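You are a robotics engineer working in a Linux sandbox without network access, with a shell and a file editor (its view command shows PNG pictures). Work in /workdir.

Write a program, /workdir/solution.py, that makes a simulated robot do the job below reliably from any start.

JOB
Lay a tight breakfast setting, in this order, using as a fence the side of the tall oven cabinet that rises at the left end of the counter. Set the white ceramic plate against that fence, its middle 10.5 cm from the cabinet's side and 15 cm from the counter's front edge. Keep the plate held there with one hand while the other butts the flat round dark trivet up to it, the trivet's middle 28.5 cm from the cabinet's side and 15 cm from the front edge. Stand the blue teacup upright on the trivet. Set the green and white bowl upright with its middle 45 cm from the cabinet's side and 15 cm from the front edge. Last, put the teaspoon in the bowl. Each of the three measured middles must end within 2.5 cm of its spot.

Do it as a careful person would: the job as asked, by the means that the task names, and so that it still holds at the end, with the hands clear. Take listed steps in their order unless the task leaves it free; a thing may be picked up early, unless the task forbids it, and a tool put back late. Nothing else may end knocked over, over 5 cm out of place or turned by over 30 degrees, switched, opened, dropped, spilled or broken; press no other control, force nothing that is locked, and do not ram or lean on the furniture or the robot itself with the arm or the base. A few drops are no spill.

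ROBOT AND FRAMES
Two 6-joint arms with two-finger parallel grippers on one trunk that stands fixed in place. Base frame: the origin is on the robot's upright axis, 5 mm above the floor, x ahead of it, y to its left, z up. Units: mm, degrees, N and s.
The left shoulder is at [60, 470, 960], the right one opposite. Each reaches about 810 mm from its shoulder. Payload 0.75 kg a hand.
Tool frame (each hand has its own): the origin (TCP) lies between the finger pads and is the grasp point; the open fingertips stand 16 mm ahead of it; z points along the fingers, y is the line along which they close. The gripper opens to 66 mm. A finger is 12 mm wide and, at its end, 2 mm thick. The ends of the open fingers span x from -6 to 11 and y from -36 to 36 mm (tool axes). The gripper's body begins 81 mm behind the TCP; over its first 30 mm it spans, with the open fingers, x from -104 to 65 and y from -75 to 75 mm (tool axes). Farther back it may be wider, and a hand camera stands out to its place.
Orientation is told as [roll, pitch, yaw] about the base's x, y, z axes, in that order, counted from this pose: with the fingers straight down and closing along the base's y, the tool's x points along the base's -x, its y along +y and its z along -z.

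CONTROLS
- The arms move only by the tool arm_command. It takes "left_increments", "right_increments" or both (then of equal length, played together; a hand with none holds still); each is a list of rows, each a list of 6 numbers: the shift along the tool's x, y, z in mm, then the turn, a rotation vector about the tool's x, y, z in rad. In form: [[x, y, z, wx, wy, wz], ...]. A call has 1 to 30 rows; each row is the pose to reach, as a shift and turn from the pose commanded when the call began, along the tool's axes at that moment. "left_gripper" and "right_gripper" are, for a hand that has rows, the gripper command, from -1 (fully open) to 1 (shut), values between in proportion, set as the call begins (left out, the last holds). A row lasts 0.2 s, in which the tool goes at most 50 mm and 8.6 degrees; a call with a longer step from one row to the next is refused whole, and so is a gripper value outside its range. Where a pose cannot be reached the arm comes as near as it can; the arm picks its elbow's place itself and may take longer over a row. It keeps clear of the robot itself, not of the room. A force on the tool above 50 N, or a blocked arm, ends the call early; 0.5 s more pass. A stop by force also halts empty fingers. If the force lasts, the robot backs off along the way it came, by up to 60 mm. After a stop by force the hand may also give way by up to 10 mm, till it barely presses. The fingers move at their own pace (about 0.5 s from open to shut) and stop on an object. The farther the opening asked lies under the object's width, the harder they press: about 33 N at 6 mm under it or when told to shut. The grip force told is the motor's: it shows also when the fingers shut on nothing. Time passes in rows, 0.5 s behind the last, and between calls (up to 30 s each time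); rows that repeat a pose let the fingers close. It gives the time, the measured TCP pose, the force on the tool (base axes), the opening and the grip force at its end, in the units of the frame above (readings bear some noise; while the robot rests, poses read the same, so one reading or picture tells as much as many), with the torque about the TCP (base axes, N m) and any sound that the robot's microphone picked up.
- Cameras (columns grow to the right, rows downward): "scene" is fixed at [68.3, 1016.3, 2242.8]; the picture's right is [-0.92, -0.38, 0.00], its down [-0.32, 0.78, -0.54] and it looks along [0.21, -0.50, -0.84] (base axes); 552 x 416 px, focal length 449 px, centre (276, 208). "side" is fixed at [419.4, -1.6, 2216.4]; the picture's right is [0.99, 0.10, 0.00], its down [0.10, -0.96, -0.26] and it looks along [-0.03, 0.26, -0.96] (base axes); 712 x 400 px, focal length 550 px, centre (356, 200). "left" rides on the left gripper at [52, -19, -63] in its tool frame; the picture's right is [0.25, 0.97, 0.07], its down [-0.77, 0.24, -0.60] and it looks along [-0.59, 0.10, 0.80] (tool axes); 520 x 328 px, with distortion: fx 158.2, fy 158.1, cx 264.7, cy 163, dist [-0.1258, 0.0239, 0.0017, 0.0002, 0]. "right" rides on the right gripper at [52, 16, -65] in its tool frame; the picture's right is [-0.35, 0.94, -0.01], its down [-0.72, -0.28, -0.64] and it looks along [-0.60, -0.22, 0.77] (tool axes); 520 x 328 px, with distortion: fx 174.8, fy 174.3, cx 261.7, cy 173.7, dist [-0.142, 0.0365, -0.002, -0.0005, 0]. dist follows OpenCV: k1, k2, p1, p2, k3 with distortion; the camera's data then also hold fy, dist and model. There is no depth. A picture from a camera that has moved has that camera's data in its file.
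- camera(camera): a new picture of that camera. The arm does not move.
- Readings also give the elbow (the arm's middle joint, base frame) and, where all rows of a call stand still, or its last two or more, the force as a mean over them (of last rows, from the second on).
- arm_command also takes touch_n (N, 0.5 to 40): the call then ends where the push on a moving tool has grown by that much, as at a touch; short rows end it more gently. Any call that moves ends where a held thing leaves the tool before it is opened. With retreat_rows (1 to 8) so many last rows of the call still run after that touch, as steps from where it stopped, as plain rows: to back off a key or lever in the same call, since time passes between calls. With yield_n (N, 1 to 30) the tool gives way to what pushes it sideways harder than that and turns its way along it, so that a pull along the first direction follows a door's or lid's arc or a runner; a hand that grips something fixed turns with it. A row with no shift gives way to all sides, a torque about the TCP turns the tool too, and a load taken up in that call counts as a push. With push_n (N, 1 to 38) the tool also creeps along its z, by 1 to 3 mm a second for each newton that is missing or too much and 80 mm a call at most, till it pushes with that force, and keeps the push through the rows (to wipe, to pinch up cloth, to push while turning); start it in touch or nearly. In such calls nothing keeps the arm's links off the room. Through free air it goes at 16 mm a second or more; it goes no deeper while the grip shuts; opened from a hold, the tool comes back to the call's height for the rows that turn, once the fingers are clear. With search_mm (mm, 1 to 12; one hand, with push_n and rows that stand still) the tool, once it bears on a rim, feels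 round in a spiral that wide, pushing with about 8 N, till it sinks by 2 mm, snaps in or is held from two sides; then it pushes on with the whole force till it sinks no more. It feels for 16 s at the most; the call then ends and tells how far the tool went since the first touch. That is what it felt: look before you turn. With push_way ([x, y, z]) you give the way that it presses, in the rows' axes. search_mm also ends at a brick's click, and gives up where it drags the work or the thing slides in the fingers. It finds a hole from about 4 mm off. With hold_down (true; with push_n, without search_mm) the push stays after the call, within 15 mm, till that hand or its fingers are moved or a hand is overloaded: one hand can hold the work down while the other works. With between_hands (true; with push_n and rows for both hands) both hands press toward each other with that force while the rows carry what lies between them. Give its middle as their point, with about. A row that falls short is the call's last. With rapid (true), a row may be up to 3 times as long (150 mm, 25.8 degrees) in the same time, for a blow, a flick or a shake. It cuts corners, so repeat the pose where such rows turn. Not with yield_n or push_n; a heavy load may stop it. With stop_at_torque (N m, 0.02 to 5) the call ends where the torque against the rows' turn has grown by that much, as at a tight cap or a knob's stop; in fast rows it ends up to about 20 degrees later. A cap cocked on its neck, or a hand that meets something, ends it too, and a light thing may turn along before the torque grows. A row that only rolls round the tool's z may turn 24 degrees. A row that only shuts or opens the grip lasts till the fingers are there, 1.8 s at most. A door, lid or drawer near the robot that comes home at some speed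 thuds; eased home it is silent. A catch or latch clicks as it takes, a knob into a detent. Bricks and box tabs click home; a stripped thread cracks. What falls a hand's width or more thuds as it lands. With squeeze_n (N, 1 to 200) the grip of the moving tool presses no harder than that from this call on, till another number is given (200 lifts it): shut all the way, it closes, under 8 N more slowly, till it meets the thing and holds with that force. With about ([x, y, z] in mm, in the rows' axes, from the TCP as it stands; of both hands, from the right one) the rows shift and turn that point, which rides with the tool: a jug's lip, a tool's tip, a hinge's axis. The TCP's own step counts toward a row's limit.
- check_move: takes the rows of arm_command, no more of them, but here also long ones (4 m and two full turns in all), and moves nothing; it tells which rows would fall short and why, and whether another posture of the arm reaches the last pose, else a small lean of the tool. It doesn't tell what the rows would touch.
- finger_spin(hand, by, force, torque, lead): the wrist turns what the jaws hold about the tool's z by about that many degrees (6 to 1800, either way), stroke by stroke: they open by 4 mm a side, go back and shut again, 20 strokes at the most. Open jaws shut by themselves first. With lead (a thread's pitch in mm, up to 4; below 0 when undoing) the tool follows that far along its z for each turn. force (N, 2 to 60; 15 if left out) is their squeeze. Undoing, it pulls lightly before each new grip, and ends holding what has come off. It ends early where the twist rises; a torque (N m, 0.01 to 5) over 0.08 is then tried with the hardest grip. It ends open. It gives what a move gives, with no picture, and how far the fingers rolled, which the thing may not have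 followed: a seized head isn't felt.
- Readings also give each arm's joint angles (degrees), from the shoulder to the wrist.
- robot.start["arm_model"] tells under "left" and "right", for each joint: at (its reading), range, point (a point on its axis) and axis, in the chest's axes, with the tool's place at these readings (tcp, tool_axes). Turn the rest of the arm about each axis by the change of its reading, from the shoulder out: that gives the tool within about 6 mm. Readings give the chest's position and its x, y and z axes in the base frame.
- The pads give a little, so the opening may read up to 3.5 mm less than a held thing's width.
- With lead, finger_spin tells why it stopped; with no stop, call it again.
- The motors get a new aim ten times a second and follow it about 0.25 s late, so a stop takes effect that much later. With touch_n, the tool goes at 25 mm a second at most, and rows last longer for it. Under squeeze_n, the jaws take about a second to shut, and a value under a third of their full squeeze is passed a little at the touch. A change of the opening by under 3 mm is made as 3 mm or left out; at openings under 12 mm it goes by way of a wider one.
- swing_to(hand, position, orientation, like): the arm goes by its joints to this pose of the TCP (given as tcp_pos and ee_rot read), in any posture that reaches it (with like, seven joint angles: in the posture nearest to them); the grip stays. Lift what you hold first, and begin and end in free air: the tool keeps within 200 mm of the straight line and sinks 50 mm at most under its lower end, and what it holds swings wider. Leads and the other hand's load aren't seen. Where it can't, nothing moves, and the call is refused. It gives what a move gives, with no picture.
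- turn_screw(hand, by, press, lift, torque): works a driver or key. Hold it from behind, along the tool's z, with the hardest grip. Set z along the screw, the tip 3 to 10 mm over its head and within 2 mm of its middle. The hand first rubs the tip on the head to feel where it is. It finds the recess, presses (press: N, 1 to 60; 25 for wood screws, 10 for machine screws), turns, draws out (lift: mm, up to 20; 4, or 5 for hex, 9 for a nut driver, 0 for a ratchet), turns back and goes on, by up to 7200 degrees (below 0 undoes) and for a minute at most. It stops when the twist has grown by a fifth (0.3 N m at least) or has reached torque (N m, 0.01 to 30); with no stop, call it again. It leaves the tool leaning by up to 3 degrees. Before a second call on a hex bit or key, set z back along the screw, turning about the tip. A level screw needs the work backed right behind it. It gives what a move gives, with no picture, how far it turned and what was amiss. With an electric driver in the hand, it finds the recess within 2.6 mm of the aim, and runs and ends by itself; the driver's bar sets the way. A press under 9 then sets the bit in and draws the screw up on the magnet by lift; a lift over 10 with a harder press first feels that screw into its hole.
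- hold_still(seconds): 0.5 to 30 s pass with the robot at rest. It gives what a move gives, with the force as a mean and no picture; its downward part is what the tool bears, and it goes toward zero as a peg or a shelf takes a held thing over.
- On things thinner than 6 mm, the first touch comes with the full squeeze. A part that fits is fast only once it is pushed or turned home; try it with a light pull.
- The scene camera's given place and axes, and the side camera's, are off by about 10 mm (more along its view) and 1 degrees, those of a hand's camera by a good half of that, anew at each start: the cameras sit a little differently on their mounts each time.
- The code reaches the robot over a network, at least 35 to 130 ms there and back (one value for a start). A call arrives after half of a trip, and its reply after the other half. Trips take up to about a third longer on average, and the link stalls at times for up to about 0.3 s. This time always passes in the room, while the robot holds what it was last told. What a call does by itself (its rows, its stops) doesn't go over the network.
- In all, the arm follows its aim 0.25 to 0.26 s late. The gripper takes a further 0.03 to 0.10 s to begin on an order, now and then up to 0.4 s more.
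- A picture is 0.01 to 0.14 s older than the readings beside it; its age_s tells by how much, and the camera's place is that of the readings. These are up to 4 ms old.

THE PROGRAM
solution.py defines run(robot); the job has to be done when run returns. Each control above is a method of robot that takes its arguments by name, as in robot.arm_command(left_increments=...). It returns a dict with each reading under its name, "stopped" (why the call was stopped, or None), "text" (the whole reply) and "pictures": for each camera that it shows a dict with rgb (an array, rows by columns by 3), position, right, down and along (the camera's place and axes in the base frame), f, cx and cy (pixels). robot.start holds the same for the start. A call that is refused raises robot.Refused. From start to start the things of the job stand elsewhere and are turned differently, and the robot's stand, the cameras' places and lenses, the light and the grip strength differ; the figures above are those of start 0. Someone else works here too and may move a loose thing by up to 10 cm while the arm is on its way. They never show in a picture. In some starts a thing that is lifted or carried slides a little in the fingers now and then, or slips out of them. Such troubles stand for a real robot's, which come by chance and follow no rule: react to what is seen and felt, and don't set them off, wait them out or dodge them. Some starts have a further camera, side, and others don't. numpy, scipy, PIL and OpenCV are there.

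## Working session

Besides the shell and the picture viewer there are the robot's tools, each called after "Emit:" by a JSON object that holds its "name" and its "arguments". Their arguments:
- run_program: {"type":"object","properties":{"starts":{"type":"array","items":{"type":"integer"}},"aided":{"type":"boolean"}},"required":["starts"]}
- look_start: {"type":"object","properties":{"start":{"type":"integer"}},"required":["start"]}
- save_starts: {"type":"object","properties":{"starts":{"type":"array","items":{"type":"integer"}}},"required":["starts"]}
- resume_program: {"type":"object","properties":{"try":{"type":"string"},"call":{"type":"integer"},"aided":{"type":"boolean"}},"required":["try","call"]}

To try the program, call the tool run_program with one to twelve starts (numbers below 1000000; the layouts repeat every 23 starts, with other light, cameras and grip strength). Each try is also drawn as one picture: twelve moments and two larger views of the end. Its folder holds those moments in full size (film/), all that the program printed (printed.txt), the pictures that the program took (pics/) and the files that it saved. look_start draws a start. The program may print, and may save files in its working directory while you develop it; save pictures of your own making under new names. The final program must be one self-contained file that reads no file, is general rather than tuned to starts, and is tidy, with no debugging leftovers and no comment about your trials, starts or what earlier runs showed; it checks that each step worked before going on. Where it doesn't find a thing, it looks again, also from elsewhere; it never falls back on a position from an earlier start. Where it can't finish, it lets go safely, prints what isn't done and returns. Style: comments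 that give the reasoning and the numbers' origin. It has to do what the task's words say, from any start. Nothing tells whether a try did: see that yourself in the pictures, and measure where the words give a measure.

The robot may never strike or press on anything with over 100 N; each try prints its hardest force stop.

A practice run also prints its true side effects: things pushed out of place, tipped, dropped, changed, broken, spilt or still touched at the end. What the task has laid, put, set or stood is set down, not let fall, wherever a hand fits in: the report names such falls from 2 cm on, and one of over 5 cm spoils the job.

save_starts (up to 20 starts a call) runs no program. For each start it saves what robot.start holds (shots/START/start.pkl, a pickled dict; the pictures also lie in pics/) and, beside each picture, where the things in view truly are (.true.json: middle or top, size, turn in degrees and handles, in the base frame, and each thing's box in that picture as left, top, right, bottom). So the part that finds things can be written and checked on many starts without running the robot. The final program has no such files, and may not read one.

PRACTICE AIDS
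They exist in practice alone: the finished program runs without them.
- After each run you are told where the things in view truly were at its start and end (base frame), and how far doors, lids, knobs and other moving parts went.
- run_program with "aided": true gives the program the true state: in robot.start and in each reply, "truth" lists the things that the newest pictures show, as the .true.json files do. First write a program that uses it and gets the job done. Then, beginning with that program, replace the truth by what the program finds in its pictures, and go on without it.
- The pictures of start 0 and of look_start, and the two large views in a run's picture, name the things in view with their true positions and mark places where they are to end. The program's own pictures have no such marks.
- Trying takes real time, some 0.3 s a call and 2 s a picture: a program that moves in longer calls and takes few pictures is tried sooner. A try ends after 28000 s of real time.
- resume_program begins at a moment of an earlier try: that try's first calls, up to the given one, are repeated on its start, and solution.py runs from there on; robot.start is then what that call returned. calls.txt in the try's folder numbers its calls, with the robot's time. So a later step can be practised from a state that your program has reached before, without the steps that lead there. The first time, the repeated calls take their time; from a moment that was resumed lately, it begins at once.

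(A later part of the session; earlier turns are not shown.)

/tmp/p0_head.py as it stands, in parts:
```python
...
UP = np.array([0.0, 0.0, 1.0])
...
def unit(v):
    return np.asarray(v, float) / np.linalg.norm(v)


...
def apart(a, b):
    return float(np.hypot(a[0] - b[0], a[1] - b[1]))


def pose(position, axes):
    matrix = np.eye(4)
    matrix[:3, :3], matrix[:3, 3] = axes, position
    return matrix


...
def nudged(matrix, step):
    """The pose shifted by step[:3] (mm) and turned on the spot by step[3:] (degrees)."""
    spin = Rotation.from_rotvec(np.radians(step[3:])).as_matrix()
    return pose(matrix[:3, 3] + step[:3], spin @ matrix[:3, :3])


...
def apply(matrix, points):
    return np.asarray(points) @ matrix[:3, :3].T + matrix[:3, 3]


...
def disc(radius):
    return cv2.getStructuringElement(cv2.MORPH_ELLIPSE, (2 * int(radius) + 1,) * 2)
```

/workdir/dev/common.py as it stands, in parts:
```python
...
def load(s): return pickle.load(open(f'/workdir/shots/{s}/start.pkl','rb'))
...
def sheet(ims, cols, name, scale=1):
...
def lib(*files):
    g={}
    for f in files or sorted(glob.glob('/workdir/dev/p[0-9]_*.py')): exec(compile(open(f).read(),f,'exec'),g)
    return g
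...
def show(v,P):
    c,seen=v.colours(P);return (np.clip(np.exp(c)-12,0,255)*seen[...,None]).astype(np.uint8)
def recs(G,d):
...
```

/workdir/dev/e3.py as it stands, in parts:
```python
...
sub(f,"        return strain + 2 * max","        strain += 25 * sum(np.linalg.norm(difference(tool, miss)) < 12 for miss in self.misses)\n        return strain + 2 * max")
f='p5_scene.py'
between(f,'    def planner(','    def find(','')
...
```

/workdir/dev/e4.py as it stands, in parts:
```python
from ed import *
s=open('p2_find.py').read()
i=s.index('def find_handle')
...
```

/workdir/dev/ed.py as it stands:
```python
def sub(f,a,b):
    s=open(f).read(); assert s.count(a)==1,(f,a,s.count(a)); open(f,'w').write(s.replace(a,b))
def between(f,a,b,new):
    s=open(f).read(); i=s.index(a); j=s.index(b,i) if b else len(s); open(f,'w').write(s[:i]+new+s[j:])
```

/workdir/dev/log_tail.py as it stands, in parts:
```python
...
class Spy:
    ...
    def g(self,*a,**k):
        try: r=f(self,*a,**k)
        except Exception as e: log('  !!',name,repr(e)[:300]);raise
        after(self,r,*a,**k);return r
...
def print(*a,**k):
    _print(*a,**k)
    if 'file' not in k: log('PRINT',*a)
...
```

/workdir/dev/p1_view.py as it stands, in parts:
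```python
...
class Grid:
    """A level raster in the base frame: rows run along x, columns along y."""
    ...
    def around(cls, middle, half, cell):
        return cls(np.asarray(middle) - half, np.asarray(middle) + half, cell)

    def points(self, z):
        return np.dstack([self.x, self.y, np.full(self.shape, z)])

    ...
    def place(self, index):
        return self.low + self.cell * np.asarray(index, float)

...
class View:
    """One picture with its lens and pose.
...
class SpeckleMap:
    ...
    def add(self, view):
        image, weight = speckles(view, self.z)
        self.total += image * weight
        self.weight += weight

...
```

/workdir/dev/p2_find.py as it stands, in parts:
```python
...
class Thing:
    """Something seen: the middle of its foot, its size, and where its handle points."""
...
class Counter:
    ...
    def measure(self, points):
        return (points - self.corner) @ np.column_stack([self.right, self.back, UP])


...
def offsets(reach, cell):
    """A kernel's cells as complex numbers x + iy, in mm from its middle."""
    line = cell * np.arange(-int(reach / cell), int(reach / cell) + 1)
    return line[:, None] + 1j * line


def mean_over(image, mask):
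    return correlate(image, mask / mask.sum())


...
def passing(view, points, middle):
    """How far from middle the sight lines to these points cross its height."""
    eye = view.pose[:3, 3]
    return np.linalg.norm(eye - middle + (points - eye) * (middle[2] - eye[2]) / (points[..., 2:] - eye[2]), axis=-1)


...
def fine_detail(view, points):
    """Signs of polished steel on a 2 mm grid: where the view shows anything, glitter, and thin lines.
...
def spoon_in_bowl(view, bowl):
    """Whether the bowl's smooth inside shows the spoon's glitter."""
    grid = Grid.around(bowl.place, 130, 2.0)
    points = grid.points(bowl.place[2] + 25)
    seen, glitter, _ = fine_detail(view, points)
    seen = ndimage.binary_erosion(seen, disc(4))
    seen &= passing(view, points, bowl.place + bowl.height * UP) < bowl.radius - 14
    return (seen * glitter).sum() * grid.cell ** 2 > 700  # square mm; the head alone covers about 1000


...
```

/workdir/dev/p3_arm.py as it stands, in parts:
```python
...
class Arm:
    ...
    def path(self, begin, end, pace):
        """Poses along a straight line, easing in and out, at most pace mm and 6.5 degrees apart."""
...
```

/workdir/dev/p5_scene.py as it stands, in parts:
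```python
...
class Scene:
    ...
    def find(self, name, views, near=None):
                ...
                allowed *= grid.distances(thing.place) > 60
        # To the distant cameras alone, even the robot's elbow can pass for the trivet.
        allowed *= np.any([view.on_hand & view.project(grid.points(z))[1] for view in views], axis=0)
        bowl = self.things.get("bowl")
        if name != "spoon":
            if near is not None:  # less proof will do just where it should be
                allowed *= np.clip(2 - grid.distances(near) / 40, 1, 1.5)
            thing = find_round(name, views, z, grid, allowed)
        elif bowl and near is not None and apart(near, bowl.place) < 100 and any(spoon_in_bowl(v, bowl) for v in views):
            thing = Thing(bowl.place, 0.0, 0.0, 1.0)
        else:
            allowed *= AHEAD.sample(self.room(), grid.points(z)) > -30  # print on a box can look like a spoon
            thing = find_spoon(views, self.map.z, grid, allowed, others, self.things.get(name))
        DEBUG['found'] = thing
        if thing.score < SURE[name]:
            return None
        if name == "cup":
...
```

```bash
cd /workdir; ls runs/028_start9; grep -n -i "spoon" runs/028_start9/log.txt | head -60 | cut -c1-200
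```

```text
bare.png
calls.txt
film
film.png
log.txt
pics
printed.txt
rec.pkl
solution.py
31:  find spoon OK 0.65 r70.0 [589. 280.   0.] 168 TRUE [593. 279.] z[ 0. 15.] tilt 0 yaw -14.0
227:  find spoon OK 0.62 r70.0 [589. 279.   0.] 168 TRUE [593. 279.] z[ 0. 15.] tilt 0 yaw -14.0
236:  find spoon OK 0.70 r75.0 [588. 277.   0.] 170 TRUE [593. 279.] z[ 0. 15.] tilt 0 yaw -14.0
255:  find spoon NO 0.23 r75.0 [342. 178.   0.] 12 TRUE [468. 122.] z[ 1. 97.] tilt 34 yaw 10.0
260:  find spoon NO 0.25 r65.0 [396. 185.   0.] 168 TRUE [468. 122.] z[ 1. 97.] tilt 34 yaw 10.0
261:  find spoon NO 0.32 r65.0 [600. 438.   0.] 164 TRUE [468. 122.] z[ 1. 97.] tilt 34 yaw 10.0
265:  find spoon NO 0.27 r65.0 [392. 166.   0.] 164 TRUE [468. 122.] z[ 1. 97.] tilt 34 yaw 10.0
269:  find spoon NO 0.28 r65.0 [387. 164.   0.] -28 TRUE [468. 122.] z[ 1. 97.] tilt 34 yaw 10.0
274:  find spoon NO 0.34 r65.0 [877.  73.   0.] 42 TRUE [468. 122.] z[ 1. 97.] tilt 34 yaw 10.0
279:  find spoon NO 0.38 r65.0 [862.  93.   0.] 46 TRUE [468. 122.] z[ 1. 97.] tilt 34 yaw 10.0
284:  find spoon NO 0.32 r65.0 [909. 341.   0.] 120 TRUE [468. 122.] z[ 1. 97.] tilt 34 yaw 10.0
288:  find spoon NO 0.33 r65.0 [305. 227.   0.] 72 TRUE [468. 122.] z[ 1. 97.] tilt 34 yaw 10.0
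292:  find spoon NO 0.28 r65.0 [598. 435.   0.] 166 TRUE [468. 122.] z[ 1. 97.] tilt 34 yaw 10.0
296:  find spoon NO 0.33 r70.0 [800. 155.   0.] -114 TRUE [468. 122.] z[ 1. 97.] tilt 34 yaw 10.0
297:PRINT Setback: the spoon is nowhere to be seen.
302:  find spoon NO 0.37 r70.0 [860.  93.   0.] 46 TRUE [468. 122.] z[ 1. 97.] tilt 34 yaw 10.0
307:  find spoon NO 0.34 r65.0 [302. 228.   0.] 72 TRUE [468. 122.] z[ 1. 97.] tilt 34 yaw 10.0
311:  find spoon NO 0.27 r70.0 [511. 448.   0.] -140 TRUE [468. 122.] z[ 1. 97.] tilt 34 yaw 10.0
315:  find spoon NO 0.26 r65.0 [391. 290.   0.] 52 TRUE [468. 122.] z[ 1. 97.] tilt 34 yaw 10.0
319:  find spoon NO 0.36 r70.0 [876.  75.   0.] 44 TRUE [468. 122.] z[ 1. 97.] tilt 34 yaw 10.0
323:  find spoon NO 0.30 r65.0 [842. 219.   0.] -44 TRUE [468. 122.] z[ 1. 97.] tilt 34 yaw 10.0
327:  find spoon NO 0.28 r65.0 [598. 434.   0.] 166 TRUE [468. 122.] z[ 1. 97.] tilt 34 yaw 10.0
331:  find spoon NO 0.35 r70.0 [802. 156.   0.] -120 TRUE [468. 122.] z[ 1. 97.] tilt 34 yaw 10.0
332:PRINT Setback: the spoon is nowhere to be seen.
337:  find spoon NO 0.36 r70.0 [860.  93.   0.] 46 TRUE [468. 122.] z[ 1. 97.] tilt 34 yaw 10.0
342:  find spoon NO 0.32 r65.0 [304. 227.   0.] 74 TRUE [468. 122.] z[ 1. 97.] tilt 34 yaw 10.0
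346:  find spoon NO 0.26 r65.0 [861. 409.   0.] 74 TRUE [468. 122.] z[ 1. 97.] tilt 34 yaw 10.0
350:  find spoon NO 0.23 r75.0 [831. 431.   0.] 176 TRUE [468. 122.] z[ 1. 97.] tilt 34 yaw 10.0
354:  find spoon NO 0.35 r70.0 [875.  76.   0.] 42 TRUE [468. 122.] z[ 1. 97.] tilt 34 yaw 10.0
358:  find spoon NO 0.30 r65.0 [842. 220.   0.] -44 TRUE [468. 122.] z[ 1. 97.] tilt 34 yaw 10.0
362:  find spoon NO 0.29 r65.0 [598. 434.   0.] 166 TRUE [468. 122.] z[ 1. 97.] tilt 34 yaw 10.0
366:  find spoon NO 0.33 r70.0 [800. 155.   0.] -118 TRUE [468. 122.] z[ 1. 97.] tilt 34 yaw 10.0
367:PRINT Setback: the spoon is nowhere to be seen.
372:  find spoon NO 0.36 r65.0 [861.  93.   0.] 46 TRUE [468. 122.] z[ 1. 97.] tilt 34 yaw 10.0
377:  find spoon NO 0.34 r65.0 [297. 225.   0.] 64 TRUE [468. 122.] z[ 1. 97.] tilt 34 yaw 10.0
381:  find spoon NO 0.25 r65.0 [510. 448.   0.] -142 TRUE [468. 122.] z[ 1. 97.] tilt 34 yaw 10.0
385:  find spoon NO 0.23 r70.0 [831. 431.   0.] 174 TRUE [468. 122.] z[ 1. 97.] tilt 34 yaw 10.0
389:  find spoon NO 0.35 r65.0 [876.  75.   0.] 42 TRUE [468. 122.] z[ 1. 97.] tilt 34 yaw 10.0
393:  find spoon NO 0.32 r65.0 [832. 211.   0.] 134 TRUE [468. 122.] z[ 1. 97.] tilt 34 yaw 10.0
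397:  find spoon NO 0.29 r65.0 [598. 434.   0.] 166 TRUE [468. 122.] z[ 1. 97.] tilt 34 yaw 10.0
401:  find spoon NO 0.34 r70.0 [802. 155.   0.] -120 TRUE [468. 122.] z[ 1. 97.] tilt 34 yaw 10.0
402:PRINT Setback: the spoon is nowhere to be seen.
407:  find spoon NO 0.36 r65.0 [861.  93.   0.] 46 TRUE [468. 122.] z[ 1. 97.] tilt 34 yaw 10.0
412:  find spoon NO 0.34 r65.0 [297. 225.   0.] 66 TRUE [468. 122.] z[ 1. 97.] tilt 34 yaw 10.0
416:  find spoon NO 0.26 r65.0 [512. 448.   0.] -140 TRUE [468. 122.] z[ 1. 97.] tilt 34 yaw 10.0
420:  find spoon NO 0.24 r75.0 [831. 431.   0.] 176 TRUE [468. 122.] z[ 1. 97.] tilt 34 yaw 10.0
424:  find spoon NO 0.36 r70.0 [874.  77.   0.] 42 TRUE [468. 122.] z[ 1. 97.] tilt 34 yaw 10.0
428:  find spoon NO 0.33 r65.0 [832. 212.   0.] 134 TRUE [468. 122.] z[ 1. 97.] tilt 34 yaw 10.0
432:  find spoon NO 0.28 r65.0 [598. 434.   0.] 164 TRUE [468. 122.] z[ 1. 97.] tilt 34 yaw 10.0
436:  find spoon NO 0.36 r70.0 [801. 156.   0.] -118 TRUE [468. 122.] z[ 1. 97.] tilt 34 yaw 10.0
437:PRINT Setback: the spoon is nowhere to be seen.
442:  find spoon NO 0.37 r65.0 [862.  93.   0.] 46 TRUE [468. 122.] z[ 1. 97.] tilt 34 yaw 10.0
447:  find spoon NO 0.34 r65.0 [296. 226.   0.] 64 TRUE [468. 122.] z[ 1. 97.] tilt 34 yaw 10.0
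451:  find spoon NO 0.27 r70.0 [513. 448.   0.] -138 TRUE [468. 122.] z[ 1. 97.] tilt 34 yaw 10.0
455:  find spoon NO 0.25 r65.0 [389. 292.   0.] 52 TRUE [468. 122.] z[ 1. 97.] tilt 34 yaw 10.0
459:  find spoon NO 0.35 r65.0 [942. 321.   0.] 140 TRUE [468. 122.] z[ 1. 97.] tilt 34 yaw 10.0
463:  find spoon NO 0.30 r65.0 [842. 219.   0.] -44 TRUE [468. 122.] z[ 1. 97.] tilt 34 yaw 10.0
467:  find spoon NO 0.26 r65.0 [512. 448.   0.] -140 TRUE [468. 122.] z[ 1. 97.] tilt 34 yaw 10.0
471:  find spoon NO 0.35 r70.0 [802. 155.   0.] -120 TRUE [468. 122.] z[ 1. 97.] tilt 34 yaw 10.0
472:PRINT Setback: the spoon is nowhere to be seen.
```

```bash
cd /workdir/dev; sed -n 215,262p ../runs/028_start9/log.txt | cut -c1-170 | grep -v " mv "; cat > t60.py <<'E'
from common import *
G=lib()
R=recs(G,'028_start9')
bowl=None;ims=[]
for k,r in enumerate(R):
    if r['name']=='bowl' and r['found']['score']>0.45 and (bowl is None or G['apart'](bowl.place,r['found']['place'])>22): bowl=G['Thing'](**r['found'])
    if r['name']=='spoon' and r['near'] is not None and G['apart'](r['near'],bowl.place)<100:
        for v in r['views']:
            grid=G['Grid'].around(bowl.place,130,2.0);P=grid.points(bowl.place[2]+25)
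            seen,gl,_=G['fine_detail'](v,P)
            seen=G['ndimage'].binary_erosion(seen,G['disc'](4));seen&=G['passing'](v,P,bowl.place+bowl.height*G['UP'])<bowl.radius-14
            print(k,v.name,(seen*gl).sum()*4,seen.sum()*4)
            big=G['Grid'].around(bowl.place,130,0.8)
            ims+= [cv2.resize(v.rgb.astype(np.uint8),(520,328)),show(v,big.points(bowl.place[2]+25))[::-1,::-1],cv2.resize((seen*(60+195*gl)).astype(np.uint8)[::-1,::-1],(326,326))]
sheet(ims,3,'/tmp/a.png')
E
python3 t60.py
```

```text
   #230 grip r (36,) {} 36.1 [404.  92.  67.] 
   #234 grip r (66.0,) {} 66.0 [410.  41. 180.] 
  locate right 196 [-1.5  1.2  2.1 -2.  -3.  -1. ]
  find bowl OK 0.95 r75.0 [451. 153.   0.]  TRUE [455. 151.] z[ 0. 71.] tilt 0 yaw 26.0
  plan 45 right (array([586., 270.,  16.]), array([  0., -40.,   0., -16.])) (array([462., 119.,  62.]), array([25., -3.,  0.,  0.]))
  locate right 267 [-4.6  6.5  4.8 -2.7 -2.2  0.4]
  find spoon OK 0.62 r70.0 [589. 279.   0.] 168 TRUE [593. 279.] z[ 0. 15.] tilt 0 yaw -14.0
  plan 35 right (array([586., 270.,  16.]), array([  0., -40.,   0., -16.])) (array([462., 119.,  62.]), array([25., -3.,  0.,  0.]))
   #243 grip r (30,) {} 30.0 [573. 207.  87.] 
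  locate right 285 [-5.7  7.4  5.2 -2.8 -2.1  0.7]
  find spoon OK 0.70 r75.0 [588. 277.   0.] 170 TRUE [593. 279.] z[ 0. 15.] tilt 0 yaw -14.0
   #254 grip r (14,) {} 13.9 [583. 267.  18.] 
   #256 grip r (0,) {'squeeze': 32} 2.0 [584. 267.  17.] 
  locate right 186 [-3.8  1.8 -4.4 -3.4 -1.5 -0.4]
  find bowl OK 0.62 r77.0 [451. 151.   0.]  TRUE [455. 151.] z[ 0. 71.] tilt 0 yaw 26.0 HELD TRUE [472. 120.] z[ 58. 160.] tilt 66 yaw 7.0
   #265 grip r (30,) {} 29.8 [461. 119.  61.] 
   #269 grip r (66.0,) {} 66.0 [507. 107. 172.] 
  locate right 210 [-3.2  2.2 -5.3 -3.4 -1.3 -0.8]
  find spoon NO 0.23 r75.0 [342. 178.   0.] 12 TRUE [468. 122.] z[ 1. 97.] tilt 34 yaw 10.0
  plan 11 left (array([376.,  67., 165.]), array([-23., -19.,   0., -51.])) (array([376.,  67., 165.]), array([-23., -19.,   0., -51.]))
  locate left 191 [ 0.7 -0.1 -2.8  2.7  0.1 -0.7]
  find spoon NO 0.25 r65.0 [396. 185.   0.] 168 TRUE [468. 122.] z[ 1. 97.] tilt 34 yaw 10.0
  find spoon NO 0.32 r65.0 [600. 438.   0.] 164 TRUE [468. 122.] z[ 1. 97.] tilt 34 yaw 10.0
  plan 7 left (array([371.,  77., 165.]), array([-23., -19.,   0., -50.])) (array([371.,  77., 165.]), array([-23., -19.,   0., -50.]))
38 right 427.54633 18840
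38 scene 200.95572 2692
39 left 619.60565 19804
39 scene 595.87775 12852
```

View /tmp/a.png

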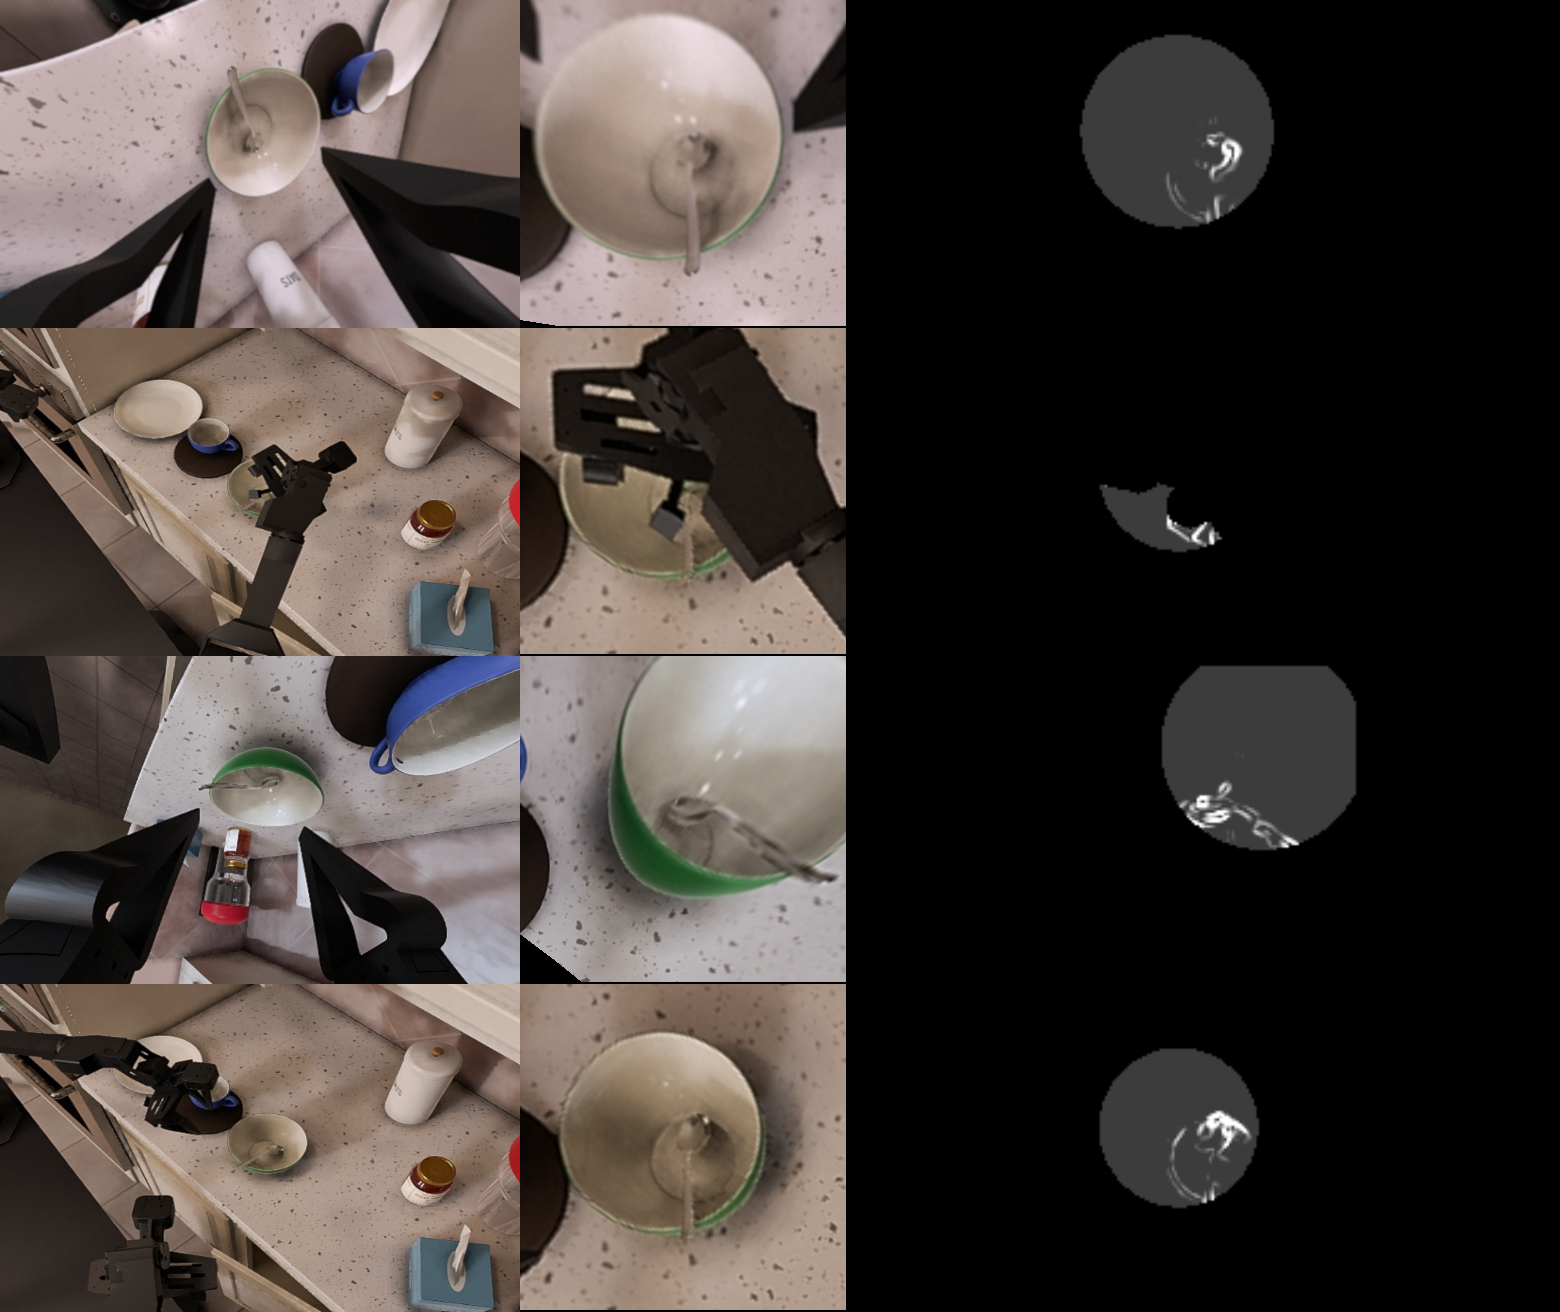

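```bash
cd /workdir/dev; ls ../runs | tr '\n' ' '; cat > t61.py <<'E'
from common import *
import os
G=lib();out=[]
for d in sorted(os.listdir('/workdir/runs')):
    if d<'018' or not os.path.exists(f'/workdir/runs/{d}/rec.pkl'): continue
    try: R=recs(G,d)
    except Exception as e: print(d,e);continue
    bowl=None;done=set()
    for k,r in enumerate(R):
        if r['name']=='bowl' and r['found']['score']>0.45 and (bowl is None or G['apart'](bowl.place,r['found']['place'])>22): bowl=G['Thing'](**r['found'])
        if bowl is None or len(r['views'])>3: continue
        T=r['truth']
        if G['apart'](T['cereal bowl']['centre'],bowl.place)>40 or abs(r['counter'].measure(bowl.place)[0]-450)>20: continue
        full=G['apart'](T['teaspoon']['centre'],T['cereal bowl']['centre'])<60
        if T['teaspoon']['foot_top_z'][0]-T['cereal bowl']['foot_top_z'][0]>25: continue
        for v in r['views']:
            h=v.rgb.sum()
            if h in done: continue
            done.add(h);x=dict(v.__dict__);x['rgb']=v.rgb.astype(np.uint8)
            out.append((d,k,full,x,bowl.__dict__))
        if k>44 and d=='028_start9':break
pickle.dump(out,open('/tmp/bowls.pkl','wb'));print(len(out),sum(o[2] for o in out))
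E
python3 t61.py
```

```text
003_start33 004_start4 005_start13 006_start0 006_start19 006_start33 007_start11 007_start13 007_start14 007_start16 007_start18 007_start2 007_start35 007_start4 007_start5 007_start6 007_start7 007_start8 008_start36 009_start1 009_start7 010_start1 010_start7 011_start0 012_start0 012_start1 012_start7 013_start10 013_start7 014_start1 014_start12 014_start16 014_start2 015_start12 015_start15 015_start18 015_start3 015_start4 015_start5 015_start7 015_start8 016_start11 016_start12 016_start15 016_start18 016_start3 016_start4 017_start15 017_start3 017_start4 018_start1 018_start12 018_start15 018_start18 018_start6 018_start8 019_start12 020_start15 021_start15 022_start15 023_start11 023_start15 023_start18 023_start3 023_start4 023_start7 024_start11 024_start13 024_start14 024_start17 024_start19 024_start20 024_start21 024_start22 024_start7 024_start9 025_start1 025_start10 025_start13 025_start19 025_start20 025_start6 025_start8 025_start9 026_start13 026_start21 026_start30 026_start32 026_start7 026_start9 027_start13 027_start21 027_start32 027_start9 028_start21 028_start32 028_start9 801 268
```

```bash
cd /workdir/dev; cat > t62.py <<'E'
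from common import *
G=lib();globals().update(G)
D=pickle.load(open('/tmp/bowls.pkl','rb'));rows=[]
def mk(x):
    v=View.__new__(View);v.__dict__.update(x);v.rgb=v.rgb.astype(np.float32);return v
for d,k,full,x,b in D:
    v=mk(x);bowl=Thing(**b)
    grid=Grid.around(bowl.place,130,2.0);P=grid.points(bowl.place[2]+25)
    seen,gl,lines=fine_detail(v,P)
    inside=passing(v,P,bowl.place+bowl.height*UP)<bowl.radius-14
    seen=ndimage.binary_erosion(seen,disc(4))&inside
    # straight thin line score
    best=0
    for yaw in range(0,180,10):
        c=offsets(40,2.0)*np.exp(-1j*np.radians(yaw))
        lw=-(lines*np.exp(-2j*np.radians(yaw))).real*seen
        best=max(best,mean_over(lw,(abs(c.real)<28)&(abs(c.imag)<7)).max())
    eye=v.pose[:3,3]-bowl.place
    rows.append((d,k,full,v.name,(seen*gl).sum()*4,seen.sum()/max(inside.sum(),1),best,np.degrees(np.arccos(unit(eye)[2]))))
pickle.dump(rows,open('/tmp/rows.pkl','wb'))
for hand in (1,0):
  for full in (0,1):
    a=np.array([r[4:] for r in rows if r[2]==full and (r[3] in('left','right'))==hand and r[5]>0.7 and r[7]<45])
    print(hand,full,len(a),'glit',np.percentile(a[:,0],[0,2,10,50,90,98,100]).round(),'line',100*np.percentile(a[:,2],[0,2,10,50,90,98,100]))
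  a=np.array([r[4:] for r in rows if not r[2] and (r[3] in('left','right'))==hand]);print(' all empty',np.percentile(a[:,0],[50,90,98,100]).round(),100*np.percentile(a[:,2],[50,90,98,100]))
E
python3 t62.py
```

```text
1 0 48 glit [  0.   0.   2.  33. 154. 293. 305.] line [24.1 25.6 29.2 38.7 45.9 51.8 55.5]
1 1 46 glit [ 371.  379.  526. 1468. 1959. 2296. 2472.] line [31.1 34.5 40.  65.9 80.9 87.1 87.4]
 all empty [  0.  45. 267. 321.] [ 1.  42.5 51.1 64.1]
0 0 218 glit [  6.  10.  32.  60. 202. 256. 268.] line [23.7 25.5 32.7 39.4 44.2 47.5 49.9]
0 1 87 glit [ 558.  583.  660.  868. 1585. 1783. 1908.] line [35.4 37.2 39.2 46.  70.5 81.6 85.4]
 all empty [ 60. 193. 257. 318.] [38.  43.9 46.9 49.9]
```

```bash
cd /workdir/dev; python3 - <<'E'
from ed import *
sub('p2_find.py',"> 700  # square mm; the head alone covers about 1000","> 450  # square mm: half the head; the glaze's glints are less")
sub('p5_scene.py',"elif bowl and near is not None and apart(near, bowl.place) < 100 and any(spoon_in_bowl(v, bowl) for v in views):","elif bowl and (near is None or apart(near, bowl.place) < 100) and any(spoon_in_bowl(v, bowl) for v in views):")
E
for s in 9 21 32; do echo == $s; grep "find trivet\|PRINT S.*triv" ../runs/028_start$s/log.txt | cut -c1-110; done
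```

```text
== 9
  find trivet OK 0.83 r75.0 [485.  97.   0.]  TRUE [488. 100.] z[-2. 10.] tilt 0 yaw -84.0
  find trivet OK 0.83 r72.0 [487.  98.   0.]  TRUE [488. 100.] z[-2. 10.] tilt 0 yaw -84.0
  find trivet OK 0.61 r75.0 [488.  97.   0.]  TRUE [488. 100.] z[-2. 10.] tilt 0 yaw -84.0
  find trivet OK 0.51 r75.0 [447. 107.   0.]  TRUE [448. 111.] z[-2. 10.] tilt 0 yaw -84.0
  find trivet OK 0.53 r72.0 [403. 122.   0.]  TRUE [403. 123.] z[-2. 10.] tilt 0 yaw -86.0
  find trivet OK 0.44 r72.0 [360. 135.   0.]  TRUE [362. 135.] z[-2. 10.] tilt 0 yaw -88.0
  find trivet OK 0.45 r78.0 [334. 130.   0.]  TRUE [330. 141.] z[-2. 10.] tilt 0 yaw -90.0
  find trivet OK 0.53 r75.0 [311. 149.   0.]  TRUE [309. 155.] z[-2. 10.] tilt 0 yaw -91.0
  find trivet OK 1.16 r75.0 [311. 152.   0.]  TRUE [309. 155.] z[-2. 10.] tilt 0 yaw -91.0
  find trivet OK 1.10 r75.0 [310. 153.   0.]  TRUE [309. 155.] z[-2. 10.] tilt 0 yaw -91.0
  find trivet OK 0.63 r72.0 [308. 156.   0.]  TRUE [309. 155.] z[-2. 10.] tilt 0 yaw -91.0
  find trivet OK 0.47 r72.0 [293. 155.   0.]  TRUE [294. 153.] z[-2. 10.] tilt 0 yaw -89.0
  find trivet NO 0.41 r78.0 [286. 140.   0.]  TRUE [274. 147.] z[-2. 10.] tilt 0 yaw -90.0
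PRINT Setback: the trivet has not come along with the fingers.
  find trivet OK 0.68 r72.0 [275. 146.   0.]  TRUE [273. 147.] z[-2. 10.] tilt 0 yaw -90.0
  find trivet OK 0.47 r72.0 [276. 146.   0.]  TRUE [273. 147.] z[-2. 10.] tilt 0 yaw -90.0 HELD TRUE [303. 135
== 21
  find trivet OK 0.66 r75.0 [487.  98.   0.]  TRUE [487.  99.] z[-2. 10.] tilt 0 yaw -90.0
  find trivet OK 1.08 r75.0 [489.  97.   0.]  TRUE [487.  99.] z[-2. 10.] tilt 0 yaw -90.0
  find trivet OK 0.62 r75.0 [487.  98.   0.]  TRUE [487.  99.] z[-2. 10.] tilt 0 yaw -90.0
  find trivet OK 0.57 r75.0 [439. 111.   0.]  TRUE [440. 111.] z[-2. 10.] tilt 0 yaw -92.0
  find trivet OK 0.52 r75.0 [396. 120.   0.]  TRUE [398. 122.] z[-2. 10.] tilt 0 yaw -94.0
  find trivet OK 0.55 r75.0 [354. 134.   0.]  TRUE [356. 133.] z[-2. 10.] tilt 0 yaw -97.0
  find trivet OK 0.43 r75.0 [313. 142.   0.]  TRUE [313. 144.] z[-2. 10.] tilt 0 yaw -94.0
  find trivet OK 0.46 r75.0 [301. 147.   0.]  TRUE [302. 147.] z[-2. 10.] tilt 0 yaw -94.0
  find trivet NO 0.42 r72.0 [289. 152.   0.]  TRUE [288. 152.] z[-2. 10.] tilt 0 yaw -93.0
PRINT Setback: the trivet has not come along with the fingers.
  find trivet OK 0.63 r75.0 [290. 150.   0.]  TRUE [288. 152.] z[-2. 10.] tilt 0 yaw -93.0
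  find trivet OK 0.99 r75.0 [290. 151.   0.]  TRUE [288. 152.] z[-2. 10.] tilt 0 yaw -93.0
  find trivet OK 0.50 r75.0 [287. 149.   0.]  TRUE [288. 152.] z[-2. 10.] tilt 0 yaw -93.0
  find trivet OK 0.44 r75.0 [275. 152.   0.]  TRUE [275. 154.] z[-2. 10.] tilt 0 yaw -92.0
  find trivet OK 0.95 r72.0 [277. 152.   0.]  TRUE [275. 154.] z[-2. 10.] tilt 0 yaw -92.0
  find trivet OK 0.51 r72.0 [278. 153.   0.]  TRUE [275. 154.] z[-2. 10.] tilt 0 yaw -92.0 HELD TRUE [307. 137
  find trivet OK 0.73 r75.0 [275. 151.   0.]  TRUE [275. 154.] z[-2. 10.] tilt 0 yaw -92.0
== 32
  find trivet OK 0.81 r75.0 [490.  99.   0.]  TRUE [487. 100.] z[-2. 10.] tilt 0 yaw -84.0
  find trivet OK 0.93 r72.0 [497.  97.   0.]  TRUE [487. 100.] z[-2. 10.] tilt 0 yaw -84.0
  find trivet OK 0.51 r75.0 [493.  99.   0.]  TRUE [487. 100.] z[-2. 10.] tilt 0 yaw -84.0
  find trivet OK 0.50 r75.0 [454. 108.   0.]  TRUE [448. 111.] z[-2. 10.] tilt 0 yaw -86.0
  find trivet OK 0.49 r78.0 [409. 120.   0.]  TRUE [403. 124.] z[-2. 10.] tilt 0 yaw -89.0
  find trivet OK 0.45 r75.0 [366. 137.   0.]  TRUE [359. 138.] z[-2. 10.] tilt 0 yaw -92.0
  find trivet NO 0.42 r78.0 [343. 132.   0.]  TRUE [334. 140.] z[-2. 10.] tilt 0 yaw -92.0
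PRINT Setback: the trivet has not come along with the fingers.
  find trivet OK 0.69 r75.0 [339. 140.   0.]  TRUE [333. 140.] z[-2. 10.] tilt 0 yaw -92.0
  find trivet OK 1.08 r75.0 [337. 142.   0.]  TRUE [333. 140.] z[-2. 10.] tilt 0 yaw -92.0
  find trivet OK 0.65 r72.0 [335. 143.   0.]  TRUE [333. 140.] z[-2. 10.] tilt 0 yaw -92.0
  find trivet OK 0.50 r78.0 [296. 141.   0.]  TRUE [288. 144.] z[-2. 10.] tilt 0 yaw -94.0
  find trivet OK 0.65 r75.0 [279. 153.   0.]  TRUE [273. 152.] z[-2. 10.] tilt 0 yaw -92.0
  find trivet OK 1.00 r75.0 [281. 153.   0.]  TRUE [273. 152.] z[-2. 10.] tilt 0 yaw -92.0
  find trivet OK 0.49 r72.0 [277. 162.   0.]  TRUE [273. 152.] z[-2. 10.] tilt 0 yaw -92.0 HELD TRUE [277. 157
  find trivet OK 0.86 r75.0 [275. 154.   0.]  TRUE [273. 152.] z[-2. 10.] tilt 0 yaw -92.0
```

```bash
cd /workdir/dev; cat > t63.py <<'E'
from common import *
G=lib();globals().update(G)
ims=[]
for d in ('028_start9','028_start21','028_start32'):
    R=recs(G,d)
    for k,r in enumerate(R):
        if r['name']=='trivet' and r['found']['score']<0.425:
            f=r['found'];g=Grid.around(r['near'],130,0.8)
            ims.append(r['views'][0].rgb.astype(np.uint8))
            for v in r['views']:
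                im=show(v,g.points(r['z']+9)).copy()
                c=(f['place'][:2]-g.low)/g.cell
                cv2.circle(im,(int(c[1]),int(c[0])),int(f['radius']/g.cell),(0,255,0),1)
                ims.append(im[::-1,::-1])
sheet(ims,3,'/tmp/a.png')
E
python3 t63.py
```

```text
(no output)
```

View /tmp/a.png

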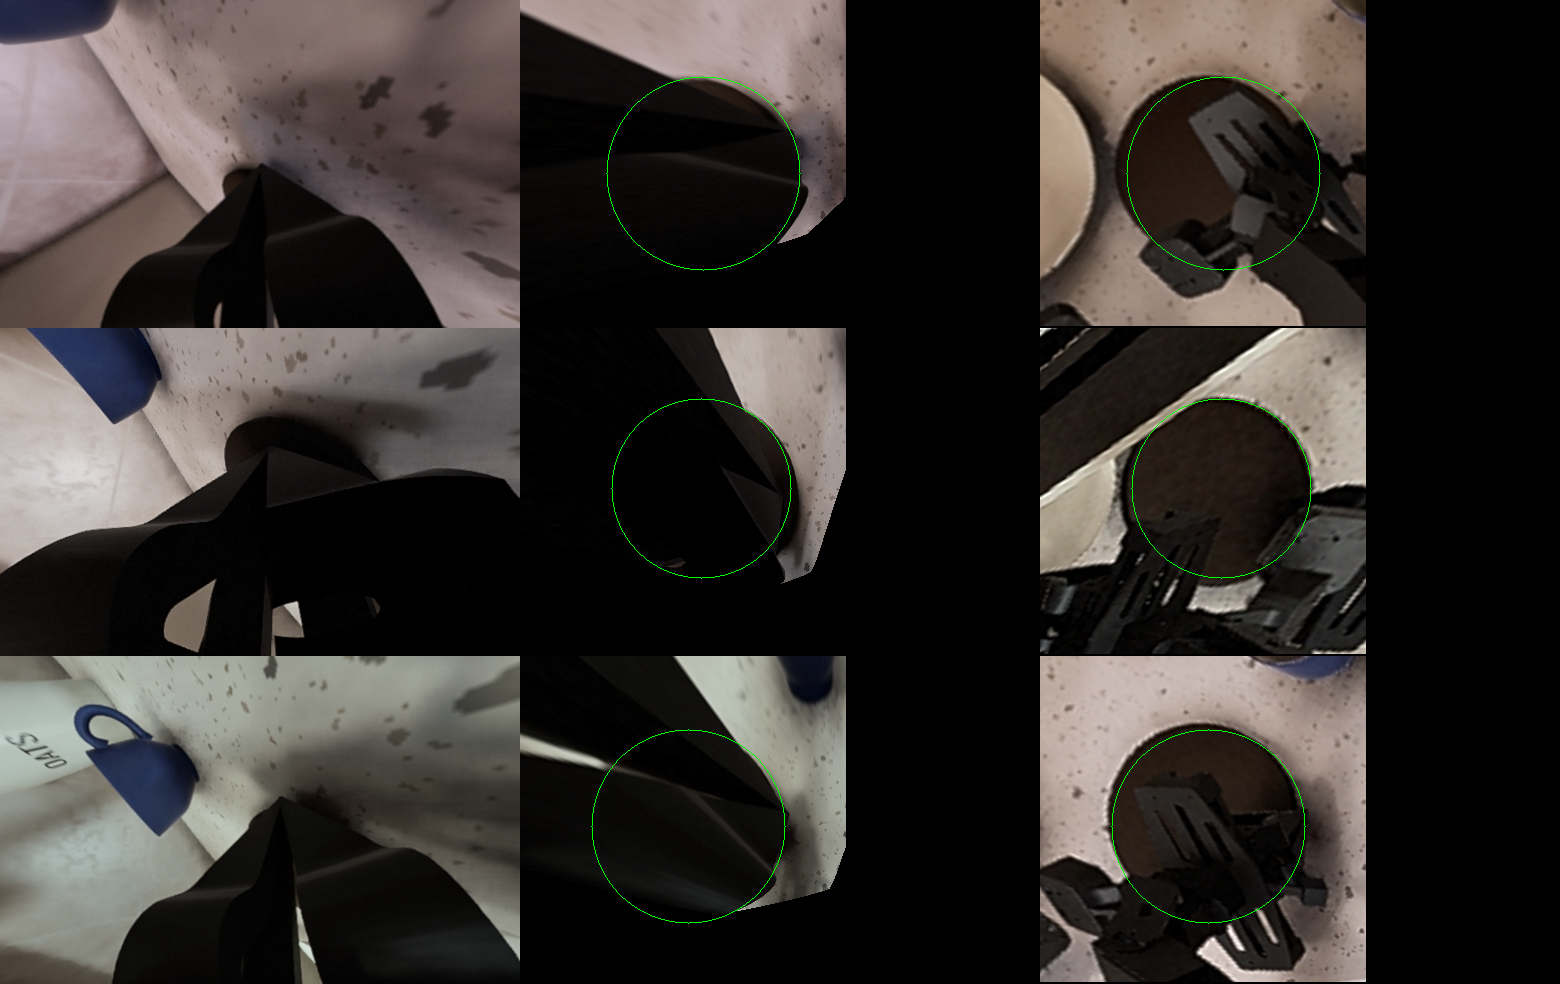

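```bash
cd /workdir/dev; cat > t64.py <<'E'
from common import *
G=lib();globals().update(G)
ims=[]
z,y=np.meshgrid(np.arange(40,-60,-0.4),np.arange(-90,90,0.4),indexing='ij');plane=np.dstack([np.full(z.shape,6.),y,z])
def add(v,o):
    im=show(v,apply(nudged(v.given,v.error),plane)).copy()
    m=((np.abs(y)>o/2-2)&(np.abs(y)-o/2<0.6*(20-z))&(z<18)).astype(np.uint8)
    im[cv2.morphologyEx(m,cv2.MORPH_GRADIENT,np.ones((2,2)))>0]=(0,255,0);ims.append(im)
for d in ('028_start9','028_start21','028_start32'):
    R=recs(G,d)
    r=[r for r in R if r['name']=='trivet'][2];add(r['views'][0],0)
    r=[r for r in R if r['name']=='trivet'][1];add(r['views'][0],66)
    r=[r for r in R if r['name']=='plate'][3];add(r['views'][0],4)
sheet(ims,3,'/tmp/a.png')
E
python3 t64.py
```

```text
(no output)
```

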